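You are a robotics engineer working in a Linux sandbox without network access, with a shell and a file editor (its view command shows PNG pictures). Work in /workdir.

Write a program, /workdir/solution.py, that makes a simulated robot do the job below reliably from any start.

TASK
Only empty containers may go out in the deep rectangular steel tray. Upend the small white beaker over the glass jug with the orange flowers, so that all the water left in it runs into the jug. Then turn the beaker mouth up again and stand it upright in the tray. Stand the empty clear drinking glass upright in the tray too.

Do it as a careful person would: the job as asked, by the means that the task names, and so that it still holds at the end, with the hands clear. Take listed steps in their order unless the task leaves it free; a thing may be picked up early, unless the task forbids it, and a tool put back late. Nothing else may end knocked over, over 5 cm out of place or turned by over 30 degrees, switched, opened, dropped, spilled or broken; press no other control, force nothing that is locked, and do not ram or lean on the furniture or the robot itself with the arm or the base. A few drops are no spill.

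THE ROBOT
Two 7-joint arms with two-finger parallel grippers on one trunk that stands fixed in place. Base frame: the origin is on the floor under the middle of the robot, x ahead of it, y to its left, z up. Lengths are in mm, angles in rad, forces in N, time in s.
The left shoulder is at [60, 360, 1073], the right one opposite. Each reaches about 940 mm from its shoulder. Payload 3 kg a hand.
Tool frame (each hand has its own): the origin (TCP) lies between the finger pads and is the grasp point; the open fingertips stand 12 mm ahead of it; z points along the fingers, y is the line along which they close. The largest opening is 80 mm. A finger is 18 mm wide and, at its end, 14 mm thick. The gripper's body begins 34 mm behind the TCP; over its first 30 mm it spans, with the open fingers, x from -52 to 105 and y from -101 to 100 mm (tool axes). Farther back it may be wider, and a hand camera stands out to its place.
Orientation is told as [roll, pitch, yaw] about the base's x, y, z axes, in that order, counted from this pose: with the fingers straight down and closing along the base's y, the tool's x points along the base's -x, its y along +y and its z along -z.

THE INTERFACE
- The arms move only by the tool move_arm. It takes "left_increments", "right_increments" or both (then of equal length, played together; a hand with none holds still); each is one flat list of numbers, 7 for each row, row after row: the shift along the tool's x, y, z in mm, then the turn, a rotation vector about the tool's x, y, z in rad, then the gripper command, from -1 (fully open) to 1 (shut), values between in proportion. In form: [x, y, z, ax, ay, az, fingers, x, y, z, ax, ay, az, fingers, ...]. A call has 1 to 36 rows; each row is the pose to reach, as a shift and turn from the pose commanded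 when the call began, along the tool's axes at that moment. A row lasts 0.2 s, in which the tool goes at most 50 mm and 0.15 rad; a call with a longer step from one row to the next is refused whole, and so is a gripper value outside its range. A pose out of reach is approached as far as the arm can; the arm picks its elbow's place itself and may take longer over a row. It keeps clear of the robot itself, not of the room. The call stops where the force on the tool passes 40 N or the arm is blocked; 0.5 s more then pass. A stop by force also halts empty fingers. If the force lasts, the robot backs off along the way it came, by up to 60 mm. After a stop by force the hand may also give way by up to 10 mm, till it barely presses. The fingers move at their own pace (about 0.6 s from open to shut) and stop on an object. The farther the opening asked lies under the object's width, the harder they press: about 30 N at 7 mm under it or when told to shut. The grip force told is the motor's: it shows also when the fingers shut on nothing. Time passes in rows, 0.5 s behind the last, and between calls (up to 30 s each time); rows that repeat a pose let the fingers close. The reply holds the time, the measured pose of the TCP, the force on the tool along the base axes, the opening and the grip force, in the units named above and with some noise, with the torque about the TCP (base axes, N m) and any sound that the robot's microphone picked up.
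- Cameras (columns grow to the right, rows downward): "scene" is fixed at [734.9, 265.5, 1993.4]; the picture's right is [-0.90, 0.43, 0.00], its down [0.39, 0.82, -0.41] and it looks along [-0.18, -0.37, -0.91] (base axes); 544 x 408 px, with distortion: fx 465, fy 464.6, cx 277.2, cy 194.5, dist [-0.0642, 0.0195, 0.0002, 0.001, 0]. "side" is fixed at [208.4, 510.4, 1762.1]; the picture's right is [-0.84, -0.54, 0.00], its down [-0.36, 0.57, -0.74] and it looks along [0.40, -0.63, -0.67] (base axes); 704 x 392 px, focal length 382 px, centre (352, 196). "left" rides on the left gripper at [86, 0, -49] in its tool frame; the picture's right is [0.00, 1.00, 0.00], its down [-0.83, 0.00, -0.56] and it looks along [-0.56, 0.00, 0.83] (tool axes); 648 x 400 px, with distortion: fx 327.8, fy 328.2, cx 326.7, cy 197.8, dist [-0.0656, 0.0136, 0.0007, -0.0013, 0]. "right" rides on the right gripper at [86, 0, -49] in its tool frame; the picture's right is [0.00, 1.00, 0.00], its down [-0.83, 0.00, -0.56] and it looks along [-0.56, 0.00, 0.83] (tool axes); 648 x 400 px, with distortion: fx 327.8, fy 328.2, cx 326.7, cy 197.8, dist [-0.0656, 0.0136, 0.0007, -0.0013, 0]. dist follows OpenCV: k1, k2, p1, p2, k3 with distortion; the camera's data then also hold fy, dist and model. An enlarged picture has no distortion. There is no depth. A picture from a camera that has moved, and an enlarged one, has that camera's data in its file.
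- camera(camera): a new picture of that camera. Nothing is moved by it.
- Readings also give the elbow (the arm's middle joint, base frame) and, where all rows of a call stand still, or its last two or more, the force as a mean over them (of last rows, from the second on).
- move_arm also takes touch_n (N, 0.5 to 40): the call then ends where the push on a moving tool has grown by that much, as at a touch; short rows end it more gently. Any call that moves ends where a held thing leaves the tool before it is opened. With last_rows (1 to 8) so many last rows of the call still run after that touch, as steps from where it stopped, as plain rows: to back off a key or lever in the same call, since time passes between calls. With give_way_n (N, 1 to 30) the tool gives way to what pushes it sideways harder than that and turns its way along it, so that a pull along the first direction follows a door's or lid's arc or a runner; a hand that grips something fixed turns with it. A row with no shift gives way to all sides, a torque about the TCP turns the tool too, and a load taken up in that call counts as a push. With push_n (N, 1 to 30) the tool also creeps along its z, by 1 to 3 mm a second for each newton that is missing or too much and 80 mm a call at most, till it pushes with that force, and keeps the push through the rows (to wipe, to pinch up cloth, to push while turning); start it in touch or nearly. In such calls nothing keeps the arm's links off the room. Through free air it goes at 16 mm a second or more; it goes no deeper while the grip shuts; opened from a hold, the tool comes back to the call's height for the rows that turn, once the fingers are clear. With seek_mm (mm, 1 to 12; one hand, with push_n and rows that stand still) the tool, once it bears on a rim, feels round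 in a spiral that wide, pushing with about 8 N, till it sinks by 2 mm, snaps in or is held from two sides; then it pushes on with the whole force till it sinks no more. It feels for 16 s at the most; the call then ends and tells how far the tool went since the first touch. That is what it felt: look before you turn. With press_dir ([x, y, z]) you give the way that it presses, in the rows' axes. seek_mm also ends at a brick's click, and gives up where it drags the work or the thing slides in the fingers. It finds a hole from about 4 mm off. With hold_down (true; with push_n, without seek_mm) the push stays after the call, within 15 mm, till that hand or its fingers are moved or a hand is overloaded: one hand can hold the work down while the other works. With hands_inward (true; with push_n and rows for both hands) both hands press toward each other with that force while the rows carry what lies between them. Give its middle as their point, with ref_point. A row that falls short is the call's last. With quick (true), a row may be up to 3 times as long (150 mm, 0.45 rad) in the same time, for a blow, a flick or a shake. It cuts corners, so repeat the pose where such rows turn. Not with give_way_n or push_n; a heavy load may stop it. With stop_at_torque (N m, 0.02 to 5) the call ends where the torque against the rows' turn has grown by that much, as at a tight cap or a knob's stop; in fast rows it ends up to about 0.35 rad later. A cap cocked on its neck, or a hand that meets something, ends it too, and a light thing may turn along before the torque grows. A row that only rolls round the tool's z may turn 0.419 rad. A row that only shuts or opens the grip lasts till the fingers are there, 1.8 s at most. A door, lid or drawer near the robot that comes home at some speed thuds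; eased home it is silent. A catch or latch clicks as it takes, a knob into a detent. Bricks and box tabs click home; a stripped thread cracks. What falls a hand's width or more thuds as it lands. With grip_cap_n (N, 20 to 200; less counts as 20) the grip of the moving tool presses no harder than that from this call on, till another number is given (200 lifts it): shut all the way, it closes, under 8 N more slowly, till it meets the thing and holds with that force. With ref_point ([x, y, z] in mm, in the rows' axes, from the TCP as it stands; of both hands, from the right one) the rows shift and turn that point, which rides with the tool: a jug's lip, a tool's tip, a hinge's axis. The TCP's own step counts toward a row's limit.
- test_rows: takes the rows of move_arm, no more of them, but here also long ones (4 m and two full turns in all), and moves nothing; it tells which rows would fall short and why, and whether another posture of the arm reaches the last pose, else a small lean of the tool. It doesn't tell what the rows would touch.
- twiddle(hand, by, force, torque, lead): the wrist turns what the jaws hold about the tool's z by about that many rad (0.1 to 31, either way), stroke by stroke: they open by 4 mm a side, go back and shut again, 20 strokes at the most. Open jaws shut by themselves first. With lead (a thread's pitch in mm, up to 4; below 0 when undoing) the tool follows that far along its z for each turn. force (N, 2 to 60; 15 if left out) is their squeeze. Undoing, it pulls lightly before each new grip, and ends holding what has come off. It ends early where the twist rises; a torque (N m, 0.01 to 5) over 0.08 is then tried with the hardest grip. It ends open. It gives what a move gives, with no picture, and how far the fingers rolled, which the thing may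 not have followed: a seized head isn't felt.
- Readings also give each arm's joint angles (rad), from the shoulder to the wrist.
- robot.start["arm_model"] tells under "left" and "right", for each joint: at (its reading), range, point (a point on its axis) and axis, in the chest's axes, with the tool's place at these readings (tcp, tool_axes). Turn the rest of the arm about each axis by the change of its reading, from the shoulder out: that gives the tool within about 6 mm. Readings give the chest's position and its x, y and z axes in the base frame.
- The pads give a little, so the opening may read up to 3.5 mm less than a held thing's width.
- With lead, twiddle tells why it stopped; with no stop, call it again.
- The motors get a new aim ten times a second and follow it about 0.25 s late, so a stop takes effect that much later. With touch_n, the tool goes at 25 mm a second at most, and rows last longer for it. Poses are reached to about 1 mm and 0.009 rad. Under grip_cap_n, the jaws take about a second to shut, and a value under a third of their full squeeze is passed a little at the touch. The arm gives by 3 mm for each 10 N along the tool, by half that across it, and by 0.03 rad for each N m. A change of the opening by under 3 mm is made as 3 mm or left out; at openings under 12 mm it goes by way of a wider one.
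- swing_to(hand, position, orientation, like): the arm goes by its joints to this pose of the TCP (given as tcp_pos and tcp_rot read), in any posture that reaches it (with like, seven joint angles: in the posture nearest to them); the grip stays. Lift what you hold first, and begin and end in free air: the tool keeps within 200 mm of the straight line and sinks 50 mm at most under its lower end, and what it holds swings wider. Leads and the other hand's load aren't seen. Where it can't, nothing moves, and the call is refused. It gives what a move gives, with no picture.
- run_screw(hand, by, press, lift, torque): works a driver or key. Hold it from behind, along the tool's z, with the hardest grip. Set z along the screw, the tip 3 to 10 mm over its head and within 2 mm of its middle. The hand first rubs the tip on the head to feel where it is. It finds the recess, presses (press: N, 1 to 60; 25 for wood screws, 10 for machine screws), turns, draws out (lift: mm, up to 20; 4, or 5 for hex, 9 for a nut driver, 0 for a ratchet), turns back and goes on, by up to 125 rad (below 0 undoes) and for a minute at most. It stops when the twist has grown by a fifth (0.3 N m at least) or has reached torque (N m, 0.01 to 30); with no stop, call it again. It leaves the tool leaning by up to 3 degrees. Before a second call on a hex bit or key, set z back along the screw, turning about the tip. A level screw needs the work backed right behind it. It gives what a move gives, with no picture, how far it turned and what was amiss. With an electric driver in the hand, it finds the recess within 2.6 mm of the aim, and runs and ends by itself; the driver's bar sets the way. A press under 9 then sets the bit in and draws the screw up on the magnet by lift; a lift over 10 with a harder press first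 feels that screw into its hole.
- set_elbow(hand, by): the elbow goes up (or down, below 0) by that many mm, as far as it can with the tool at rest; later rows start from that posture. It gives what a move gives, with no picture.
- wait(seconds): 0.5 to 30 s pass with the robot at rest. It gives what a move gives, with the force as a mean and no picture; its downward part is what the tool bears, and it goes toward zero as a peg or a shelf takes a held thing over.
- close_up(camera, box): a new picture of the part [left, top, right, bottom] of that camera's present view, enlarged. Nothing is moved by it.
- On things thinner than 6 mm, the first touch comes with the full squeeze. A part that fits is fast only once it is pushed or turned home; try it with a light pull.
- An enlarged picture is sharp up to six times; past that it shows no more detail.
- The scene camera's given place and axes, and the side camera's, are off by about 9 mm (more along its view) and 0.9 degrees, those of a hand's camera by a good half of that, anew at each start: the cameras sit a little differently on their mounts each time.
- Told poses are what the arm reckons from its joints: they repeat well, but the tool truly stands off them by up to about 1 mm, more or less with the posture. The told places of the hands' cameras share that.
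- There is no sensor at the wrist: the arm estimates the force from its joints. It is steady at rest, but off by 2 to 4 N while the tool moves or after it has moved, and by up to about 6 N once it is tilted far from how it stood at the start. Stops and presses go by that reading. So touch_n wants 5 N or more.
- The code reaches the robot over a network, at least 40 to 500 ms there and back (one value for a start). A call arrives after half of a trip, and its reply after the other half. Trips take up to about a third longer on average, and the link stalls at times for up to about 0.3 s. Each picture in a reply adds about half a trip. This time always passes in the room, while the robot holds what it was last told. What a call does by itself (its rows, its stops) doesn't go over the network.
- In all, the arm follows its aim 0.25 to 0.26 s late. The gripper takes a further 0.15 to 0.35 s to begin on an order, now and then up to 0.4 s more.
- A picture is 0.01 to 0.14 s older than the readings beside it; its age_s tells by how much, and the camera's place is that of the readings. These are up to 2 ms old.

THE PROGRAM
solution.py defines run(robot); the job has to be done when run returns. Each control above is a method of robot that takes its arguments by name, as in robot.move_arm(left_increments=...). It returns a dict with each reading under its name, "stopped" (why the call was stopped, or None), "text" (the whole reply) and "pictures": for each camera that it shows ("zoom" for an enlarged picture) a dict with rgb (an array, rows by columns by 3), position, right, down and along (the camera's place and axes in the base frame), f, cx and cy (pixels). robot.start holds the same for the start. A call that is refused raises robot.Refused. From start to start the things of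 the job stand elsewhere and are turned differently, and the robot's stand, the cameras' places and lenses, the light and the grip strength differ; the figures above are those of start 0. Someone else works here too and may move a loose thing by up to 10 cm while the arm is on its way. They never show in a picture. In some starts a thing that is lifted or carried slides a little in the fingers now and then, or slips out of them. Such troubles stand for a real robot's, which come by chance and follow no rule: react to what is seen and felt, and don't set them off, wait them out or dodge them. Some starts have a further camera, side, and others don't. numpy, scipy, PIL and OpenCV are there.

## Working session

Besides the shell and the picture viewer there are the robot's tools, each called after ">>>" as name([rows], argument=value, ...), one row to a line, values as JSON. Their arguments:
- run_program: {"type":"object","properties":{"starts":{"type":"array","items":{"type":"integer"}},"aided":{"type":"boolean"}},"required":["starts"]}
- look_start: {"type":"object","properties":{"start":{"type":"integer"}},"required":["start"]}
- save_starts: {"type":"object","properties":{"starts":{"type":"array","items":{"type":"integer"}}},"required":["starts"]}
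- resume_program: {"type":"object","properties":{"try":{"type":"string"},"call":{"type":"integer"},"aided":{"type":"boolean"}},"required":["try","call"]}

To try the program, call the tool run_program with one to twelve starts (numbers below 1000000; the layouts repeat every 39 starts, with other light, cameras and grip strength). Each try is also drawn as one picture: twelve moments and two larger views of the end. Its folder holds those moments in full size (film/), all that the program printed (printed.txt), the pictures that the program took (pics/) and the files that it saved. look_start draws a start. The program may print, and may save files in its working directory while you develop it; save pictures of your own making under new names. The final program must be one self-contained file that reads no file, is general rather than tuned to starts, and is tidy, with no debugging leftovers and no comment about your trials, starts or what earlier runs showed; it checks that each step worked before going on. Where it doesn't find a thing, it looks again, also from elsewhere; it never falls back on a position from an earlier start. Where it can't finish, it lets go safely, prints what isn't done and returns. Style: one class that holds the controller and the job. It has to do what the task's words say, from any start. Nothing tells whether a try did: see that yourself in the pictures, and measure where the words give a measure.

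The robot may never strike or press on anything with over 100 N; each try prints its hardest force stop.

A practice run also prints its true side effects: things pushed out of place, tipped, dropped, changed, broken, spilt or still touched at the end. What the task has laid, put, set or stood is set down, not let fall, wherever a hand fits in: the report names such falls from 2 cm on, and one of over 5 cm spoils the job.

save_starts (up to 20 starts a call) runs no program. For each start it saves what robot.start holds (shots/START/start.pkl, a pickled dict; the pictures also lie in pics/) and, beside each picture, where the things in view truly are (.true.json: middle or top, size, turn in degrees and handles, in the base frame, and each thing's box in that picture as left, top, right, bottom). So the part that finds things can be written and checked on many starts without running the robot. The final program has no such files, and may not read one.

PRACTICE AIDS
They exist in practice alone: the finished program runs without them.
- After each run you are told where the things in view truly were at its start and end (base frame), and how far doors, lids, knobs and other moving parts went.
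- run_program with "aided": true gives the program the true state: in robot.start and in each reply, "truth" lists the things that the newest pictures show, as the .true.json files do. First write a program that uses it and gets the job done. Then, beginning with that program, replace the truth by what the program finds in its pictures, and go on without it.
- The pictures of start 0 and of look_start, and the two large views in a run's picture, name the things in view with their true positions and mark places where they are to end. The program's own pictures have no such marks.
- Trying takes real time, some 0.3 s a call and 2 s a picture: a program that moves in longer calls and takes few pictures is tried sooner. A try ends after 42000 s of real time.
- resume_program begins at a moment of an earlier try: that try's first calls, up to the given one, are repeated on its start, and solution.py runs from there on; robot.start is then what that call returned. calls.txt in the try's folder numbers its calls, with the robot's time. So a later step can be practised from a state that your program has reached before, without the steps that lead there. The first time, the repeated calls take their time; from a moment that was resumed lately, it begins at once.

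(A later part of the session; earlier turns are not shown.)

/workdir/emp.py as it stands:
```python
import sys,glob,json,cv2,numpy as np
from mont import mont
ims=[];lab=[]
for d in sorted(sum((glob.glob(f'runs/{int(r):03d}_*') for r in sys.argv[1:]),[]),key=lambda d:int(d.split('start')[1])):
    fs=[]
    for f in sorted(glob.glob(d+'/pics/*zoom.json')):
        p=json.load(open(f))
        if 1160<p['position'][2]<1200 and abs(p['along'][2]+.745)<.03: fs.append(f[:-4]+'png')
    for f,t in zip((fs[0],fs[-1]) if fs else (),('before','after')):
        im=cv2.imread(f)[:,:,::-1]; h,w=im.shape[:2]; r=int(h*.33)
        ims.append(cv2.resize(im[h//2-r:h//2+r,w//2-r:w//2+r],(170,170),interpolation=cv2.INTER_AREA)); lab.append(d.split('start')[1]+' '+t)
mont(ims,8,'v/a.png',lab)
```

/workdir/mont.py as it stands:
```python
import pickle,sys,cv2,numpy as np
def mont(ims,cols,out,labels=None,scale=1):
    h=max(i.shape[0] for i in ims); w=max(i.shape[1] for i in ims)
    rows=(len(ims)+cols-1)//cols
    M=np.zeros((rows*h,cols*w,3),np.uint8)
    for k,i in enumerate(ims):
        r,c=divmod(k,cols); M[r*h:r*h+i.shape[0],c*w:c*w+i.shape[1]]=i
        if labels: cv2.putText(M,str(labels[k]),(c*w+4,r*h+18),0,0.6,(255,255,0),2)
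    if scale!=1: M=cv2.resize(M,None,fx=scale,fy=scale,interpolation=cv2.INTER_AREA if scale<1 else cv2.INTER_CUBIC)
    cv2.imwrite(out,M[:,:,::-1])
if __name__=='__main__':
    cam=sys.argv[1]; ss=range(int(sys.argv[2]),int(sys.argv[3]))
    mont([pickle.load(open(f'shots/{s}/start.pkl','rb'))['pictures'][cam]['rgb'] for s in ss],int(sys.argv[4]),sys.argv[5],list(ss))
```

>>> run_program(starts=[133,144,145,103,104,107,108,109,111,112,113,118])

```text
start 133: the program ran to its end; ended at 272 s after 197 calls; force stops 0; side effects: none; picture: runs/041_start133/film.png
truly, at the start (base frame, mm): beaker of detergent middle [370.0, -279.0, 978.0], turned -121.0 degrees; glass jug middle [767.0, 92.0, 1023.0], turned 179.0 degrees; wash tray top [461.0, 17.0, 944.0], turned 84.0 degrees; tumbler middle [457.0, 219.0, 986.0], turned -171.0 degrees
truly, at the end (base frame, mm): beaker of detergent middle [454.0, -34.0, 982.0], turned -86.0 degrees; glass jug middle [767.0, 92.0, 1023.0], turned 179.0 degrees; wash tray top [461.0, 17.0, 944.0], turned 84.0 degrees; tumbler middle [462.0, 60.0, 990.0], turned -176.0 degrees
truly, parts that move: degreaser spray trigger turns from 0 (shut) to 20 (open) degrees: -0 at the start, -0 to -0 on the way, -0 at the end; parts scale tare button slides from 0 (shut) to 2 (open) mm: -0 at the start, -0 to -0 on the way, -0 at the end; start key of the bath slides from 0 (shut) to 2 (open) mm: -0 at the start, -0 to -0 on the way, -0 at the end; phone side key slides from 0 (shut) to 1 (open) mm: -0 at the start, -0 to -0 on the way, -0 at the end
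Trouble: the glass is not seen where it was expected.
Done: the beaker is emptied and stands in the tray with the glass.

start 144: the program ran to its end; ended at 267 s after 151 calls; force stops 0; side effects: none; picture: runs/041_start144/film.png
truly, at the start (base frame, mm): beaker of detergent middle [350.0, -318.0, 978.0], turned 134.0 degrees; glass jug middle [848.0, -52.0, 1023.0], turned 158.0 degrees; wash tray top [407.0, -115.0, 944.0], turned -94.0 degrees; tumbler middle [392.0, 331.0, 986.0], turned -23.0 degrees
truly, at the end (base frame, mm): beaker of detergent middle [404.0, -166.0, 982.0], turned 114.0 degrees; glass jug middle [848.0, -52.0, 1023.0], turned 158.0 degrees; wash tray top [407.0, -115.0, 944.0], turned -94.0 degrees; tumbler middle [407.0, -72.0, 990.0], turned -66.0 degrees
truly, parts that move: degreaser spray trigger turns from 0 (shut) to 20 (open) degrees: -0 at the start, -0 to -0 on the way, -0 at the end; phone side key slides from 0 (shut) to 1 (open) mm: -0 at the start, -0 to -0 on the way, -0 at the end
Done: the beaker is emptied and stands in the tray with the glass.

start 145: the program ran to its end; ended at 264 s after 165 calls; force stops 0; side effects: none; picture: runs/041_start145/film.png
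truly, at the start (base frame, mm): beaker of detergent middle [737.0, 36.0, 978.0], turned -115.0 degrees; glass jug middle [882.0, 122.0, 1023.0], turned -178.0 degrees; wash tray top [515.0, 95.0, 944.0], turned 95.0 degrees; tumbler middle [505.0, 394.0, 986.0], turned 124.0 degrees
truly, at the end (base frame, mm): beaker of detergent middle [519.0, 46.0, 982.0], turned 74.0 degrees; glass jug middle [882.0, 122.0, 1023.0], turned -178.0 degrees; wash tray top [515.0, 95.0, 944.0], turned 95.0 degrees; tumbler middle [508.0, 138.0, 990.0], turned 91.0 degrees
truly, parts that move: degreaser spray trigger turns from 0 (shut) to 20 (open) degrees: -0 at the start, -0 to -0 on the way, -0 at the end; phone side key slides from 0 (shut) to 1 (open) mm: -0 at the start, -0 to -0 on the way, -0 at the end
Done: the beaker is emptied and stands in the tray with the glass.

start 103: the program ran to its end; ended at 217 s after 148 calls; force stops 0; side effects: none; picture: runs/041_start103/film.png
truly, at the start (base frame, mm): beaker of detergent middle [542.0, -225.0, 978.0], turned -111.0 degrees; glass jug middle [776.0, 24.0, 1023.0], turned -108.0 degrees; wash tray top [478.0, 183.0, 944.0], turned 70.0 degrees; tumbler middle [511.0, 474.0, 986.0], turned 7.0 degrees
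truly, at the end (base frame, mm): beaker of detergent middle [459.0, 134.0, 982.0], turned -89.0 degrees; glass jug middle [776.0, 24.0, 1023.0], turned -108.0 degrees; wash tray top [478.0, 183.0, 944.0], turned 70.0 degrees; tumbler middle [492.0, 221.0, 990.0], turned -58.0 degrees
truly, parts that move: degreaser spray trigger turns from 0 (shut) to 20 (open) degrees: -0 at the start, -0 to -0 on the way, -0 at the end; parts scale tare button slides from 0 (shut) to 2 (open) mm: -0 at the start, -0 to -0 on the way, -0 at the end
Done: the beaker is emptied and stands in the tray with the glass.

start 104: the program ran to its end; ended at 410 s after 293 calls; force stops 0; side effects: none; picture: runs/041_start104/film.png
truly, at the start (base frame, mm): beaker of detergent middle [603.0, -374.0, 978.0], turned 112.0 degrees; glass jug middle [882.0, -48.0, 1023.0], turned 169.0 degrees; wash tray top [622.0, 26.0, 944.0], turned -60.0 degrees; tumbler middle [648.0, 313.0, 986.0], turned -111.0 degrees
truly, at the end (base frame, mm): beaker of detergent middle [648.0, -18.0, 982.0], turned -136.0 degrees; glass jug middle [882.0, -48.0, 1023.0], turned 169.0 degrees; wash tray top [622.0, 26.0, 944.0], turned -60.0 degrees; tumbler middle [599.0, 60.0, 990.0], turned -126.0 degrees
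truly, parts that move: parts scale tare button slides from 0 (shut) to 2 (open) mm: -0 at the start, -0 to -0 on the way, -0 at the end; degreaser spray trigger turns from 0 (shut) to 20 (open) degrees: -0 at the start, -0 to -0 on the way, -0 at the end; time dial of the bath turns from 0 (shut) to 108 (open) degrees: 0 at the start, 0 to 0 on the way, 0 at the end; start key of the bath slides from 0 (shut) to 2 (open) mm: -0 at the start, -0 to -0 on the way, -0 at the end
Trouble: the beaker is not in the fingers.
Trouble: the beaker is not seen where it was expected.
Done: the beaker is emptied and stands in the tray with the glass.

start 107: the program ran to its end; ended at 240 s after 151 calls; force stops 0; side effects: none; picture: runs/041_start107/film.png
truly, at the start (base frame, mm): beaker of detergent middle [648.0, -393.0, 978.0], turned -137.0 degrees; glass jug middle [797.0, -38.0, 1023.0], turned -7.0 degrees; wash tray top [545.0, 3.0, 944.0], turned 17.0 degrees; tumbler middle [506.0, 289.0, 986.0], turned -56.0 degrees
truly, at the end (base frame, mm): beaker of detergent middle [494.0, -14.0, 982.0], turned -83.0 degrees; glass jug middle [797.0, -38.0, 1023.0], turned -7.0 degrees; wash tray top [545.0, 3.0, 944.0], turned 17.0 degrees; tumbler middle [584.0, 13.0, 990.0], turned -81.0 degrees
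truly, parts that move: degreaser spray trigger turns from 0 (shut) to 20 (open) degrees: -0 at the start, -0 to -0 on the way, -0 at the end; parts scale tare button slides from 0 (shut) to 2 (open) mm: -0 at the start, -0 to -0 on the way, -0 at the end; start key of the bath slides from 0 (shut) to 2 (open) mm: -0 at the start, -0 to -0 on the way, -0 at the end
Done: the beaker is emptied and stands in the tray with the glass.

start 108: the program ran to its end; ended at 283 s after 151 calls; force stops 0; side effects: none; picture: runs/041_start108/film.png
truly, at the start (base frame, mm): beaker of detergent middle [693.0, -386.0, 978.0], turned -34.0 degrees; glass jug middle [909.0, -32.0, 1023.0], turned -96.0 degrees; wash tray top [618.0, -44.0, 944.0], turned 102.0 degrees; tumbler middle [605.0, 413.0, 986.0], turned -94.0 degrees
truly, at the end (base frame, mm): beaker of detergent middle [628.0, -96.0, 982.0], turned 45.0 degrees; glass jug middle [909.0, -32.0, 1023.0], turned -96.0 degrees; wash tray top [618.0, -44.0, 944.0], turned 102.0 degrees; tumbler middle [608.0, -4.0, 990.0], turned -132.0 degrees
truly, parts that move: parts scale tare button slides from 0 (shut) to 2 (open) mm: -0 at the start, -0 to -0 on the way, -0 at the end; start key of the bath slides from 0 (shut) to 2 (open) mm: -0 at the start, -0 to -0 on the way, -0 at the end; time dial of the bath turns from 0 (shut) to 108 (open) degrees: 0 at the start, 0 to 0 on the way, 0 at the end; degreaser spray trigger turns from 0 (shut) to 20 (open) degrees: -0 at the start, -0 to -0 on the way, -0 at the end
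Done: the beaker is emptied and stands in the tray with the glass.

start 109: the program ran to its end; ended at 231 s after 149 calls; force stops 0; side effects: none; picture: runs/041_start109/film.png
truly, at the start (base frame, mm): beaker of detergent middle [500.0, -401.0, 978.0], turned -160.0 degrees; glass jug middle [787.0, -26.0, 1023.0], turned -94.0 degrees; wash tray top [500.0, -190.0, 944.0], turned 148.0 degrees; tumbler middle [480.0, 233.0, 986.0], turned 77.0 degrees
truly, at the end (base frame, mm): beaker of detergent middle [546.0, -219.0, 982.0], turned 142.0 degrees; glass jug middle [787.0, -26.0, 1023.0], turned -94.0 degrees; wash tray top [500.0, -190.0, 944.0], turned 148.0 degrees; tumbler middle [463.0, -163.0, 990.0], turned 102.0 degrees
truly, parts that move: degreaser spray trigger turns from 0 (shut) to 20 (open) degrees: -0 at the start, -0 to -0 on the way, -0 at the end; parts scale tare button slides from 0 (shut) to 2 (open) mm: -0 at the start, -0 to -0 on the way, -0 at the end
Done: the beaker is emptied and stands in the tray with the glass.

start 111: the program ran to its end; ended at 291 s after 154 calls; force stops 0; side effects: none; picture: runs/041_start111/film.png
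truly, at the start (base frame, mm): beaker of detergent middle [514.0, -307.0, 978.0], turned -6.0 degrees; glass jug middle [814.0, -17.0, 1023.0], turned 4.0 degrees; wash tray top [564.0, -89.0, 944.0], turned -10.0 degrees; tumbler middle [489.0, 143.0, 986.0], turned -8.0 degrees
truly, at the end (base frame, mm): beaker of detergent middle [614.0, -97.0, 982.0], turned 12.0 degrees; glass jug middle [814.0, -17.0, 1023.0], turned 4.0 degrees; wash tray top [564.0, -89.0, 944.0], turned -10.0 degrees; tumbler middle [525.0, -79.0, 990.0], turned -35.0 degrees
truly, parts that move: degreaser spray trigger turns from 0 (shut) to 20 (open) degrees: -0 at the start, -0 to -0 on the way, -0 at the end; phone side key slides from 0 (shut) to 1 (open) mm: -0 at the start, -0 to -0 on the way, -0 at the end
Done: the beaker is emptied and stands in the tray with the glass.

start 112: the program ran to its end; ended at 235 s after 175 calls; force stops 0; side effects: none; picture: runs/041_start112/film.png
truly, at the start (base frame, mm): beaker of detergent middle [512.0, -134.0, 978.0], turned 73.0 degrees; glass jug middle [829.0, 86.0, 1023.0], turned -169.0 degrees; wash tray top [497.0, 105.0, 944.0], turned -116.0 degrees; tumbler middle [453.0, 358.0, 986.0], turned -31.0 degrees
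truly, at the end (base frame, mm): beaker of detergent middle [474.0, 56.0, 982.0], turned 95.0 degrees; glass jug middle [829.0, 86.0, 1023.0], turned -169.0 degrees; wash tray top [497.0, 105.0, 944.0], turned -116.0 degrees; tumbler middle [516.0, 141.0, 990.0], turned -93.0 degrees
truly, parts that move: degreaser spray trigger turns from 0 (shut) to 20 (open) degrees: -0 at the start, -0 to -0 on the way, -0 at the end; phone side key slides from 0 (shut) to 1 (open) mm: -0 at the start, -0 to -0 on the way, -0 at the end
Trouble: the beaker is not seen where it was expected.
Done: the beaker is emptied and stands in the tray with the glass.

start 113: the program ran to its end; ended at 236 s after 151 calls; force stops 0; side effects: none; picture: runs/041_start113/film.png
truly, at the start (base frame, mm): beaker of detergent middle [515.0, -284.0, 978.0], turned -76.0 degrees; glass jug middle [870.0, 12.0, 1023.0], turned -90.0 degrees; wash tray top [552.0, -94.0, 944.0], turned -91.0 degrees; tumbler middle [573.0, 265.0, 986.0], turned 8.0 degrees
truly, at the end (base frame, mm): beaker of detergent middle [552.0, -145.0, 982.0], turned -107.0 degrees; glass jug middle [870.0, 12.0, 1023.0], turned -90.0 degrees; wash tray top [552.0, -94.0, 944.0], turned -91.0 degrees; tumbler middle [551.0, -53.0, 990.0], turned -21.0 degrees
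truly, parts that move: degreaser spray trigger turns from 0 (shut) to 20 (open) degrees: -0 at the start, -0 to -0 on the way, -0 at the end; phone side key slides from 0 (shut) to 1 (open) mm: -0 at the start, -0 to -0 on the way, -0 at the end
Done: the beaker is emptied and stands in the tray with the glass.

start 118: the program ran to its end; ended at 289 s after 152 calls; force stops 0; side effects: none; picture: runs/041_start118/film.png
truly, at the start (base frame, mm): beaker of detergent middle [529.0, -200.0, 978.0], turned 139.0 degrees; glass jug middle [870.0, 62.0, 1023.0], turned -90.0 degrees; wash tray top [665.0, 88.0, 944.0], turned 5.0 degrees; tumbler middle [589.0, 355.0, 986.0], turned 108.0 degrees
truly, at the end (base frame, mm): beaker of detergent middle [611.0, 84.0, 982.0], turned 167.0 degrees; glass jug middle [870.0, 62.0, 1023.0], turned -90.0 degrees; wash tray top [665.0, 88.0, 944.0], turned 5.0 degrees; tumbler middle [706.0, 91.0, 990.0], turned 73.0 degrees
truly, parts that move: degreaser spray trigger turns from 0 (shut) to 20 (open) degrees: -0 at the start, -0 to -0 on the way, -0 at the end; phone side key slides from 0 (shut) to 1 (open) mm: -0 at the start, -0 to -0 on the way, -0 at the end
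Done: the beaker is emptied and stands in the tray with the glass.
```

```bash
cd /workdir && python emp.py 41 && cp v/a.png v/emp41.png; md5sum solution.py
```

```text
b3c5140ead65e22976e92976d60e2516  solution.py
```

View /workdir/v/emp41.png

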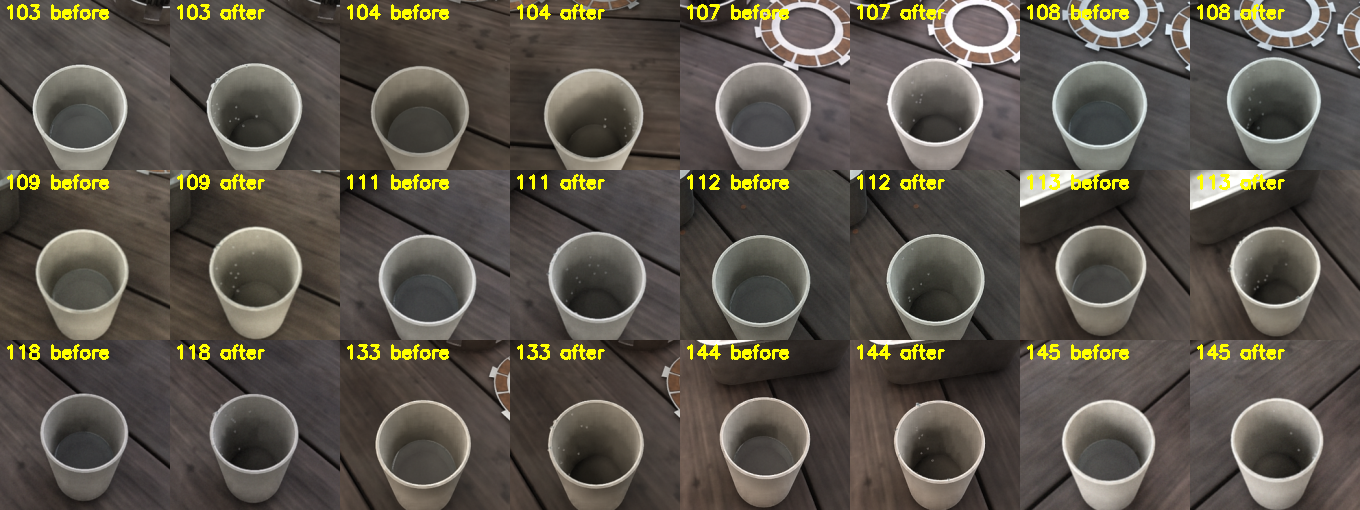

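View /workdir/runs/041_start104/film.png

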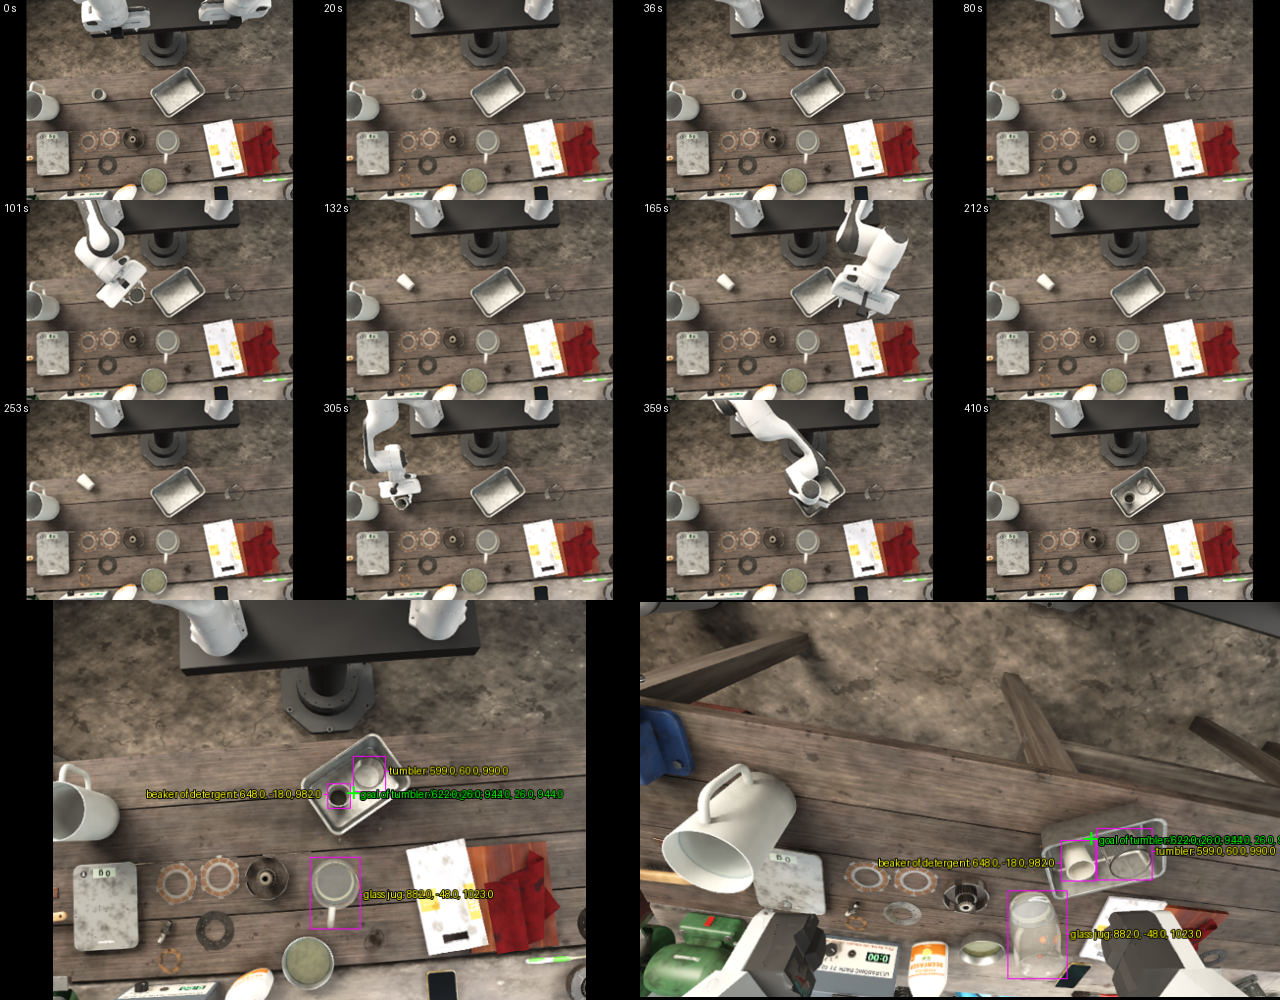

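```bash
cd /workdir && grep -v -e close_up -e camera runs/041_start104/calls.txt | awk '$1>40 && $1<260{printf "%s:%s:%s ", $1,$2,substr($4,1,2)}'; echo; cmp solution.py runs/041_start104/solution.py && echo "solution.py is the file that was run"; grep -nE 'open\(|truth|np\.(load|save)|imwrite|print\(|^class |^def ' solution.py
```

```text
43:83.8:te 44:83.9:te 45:84.3:te 46:84.6:te 47:87.5:sw 48:89.5:mo 50:91.0:mo 52:91.9:mo 53:94.5:mo 54:96.4:mo 55:100.9:mo 57:104.2:mo 58:111.4:mo 59:116.8:mo 60:124.3:mo 61:128.4:mo 62:131.5:sw 63:133.1:mo 72:137.7:mo 74:138.8:mo 76:139.9:mo 78:144.5:mo 80:148.3:mo 82:153.7:sw 83:154.9:mo 85:156.0:mo 87:157.1:mo 89:161.7:mo 91:165.5:mo 93:170.8:sw 159:271.0:te 160:274.3:mo 161:275.3:mo 163:277.6:mo 164:280.4:mo 165:282.3:mo 166:284.4:mo 167:287.6:mo 168:288.4:sw 169:295.2:mo 170:297.8:mo 171:299.0:mo 172:304.8:mo 173:306.1:mo 174:308.5:mo 176:310.6:mo 177:314.1:sw 194:319.2:te 195:322.6:mo 196:323.8:mo 201:328.1:mo 202:328.9:sw 223:334.6:te 224:337.9:mo 225:339.1:mo 227:340.2:mo 228:342.8:mo 229:344.7:mo 230:346.6:mo 231:350.0:mo 234:352.7:mo 235:358.0:mo 236:359.2:mo 237:360.6:mo 238:362.4:mo 240:366.5:mo 241:367.7:sw 258:373.1:te 259:376.4:mo 
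solution.py is the file that was run
112:class Job:
969:                print(f"Trouble: {trouble}.")
985:            print("Not done: " + "; ".join(undone) + ".")
987:            print("Done: the beaker is emptied and stands in the tray with the glass.")
990:def run(robot):
```

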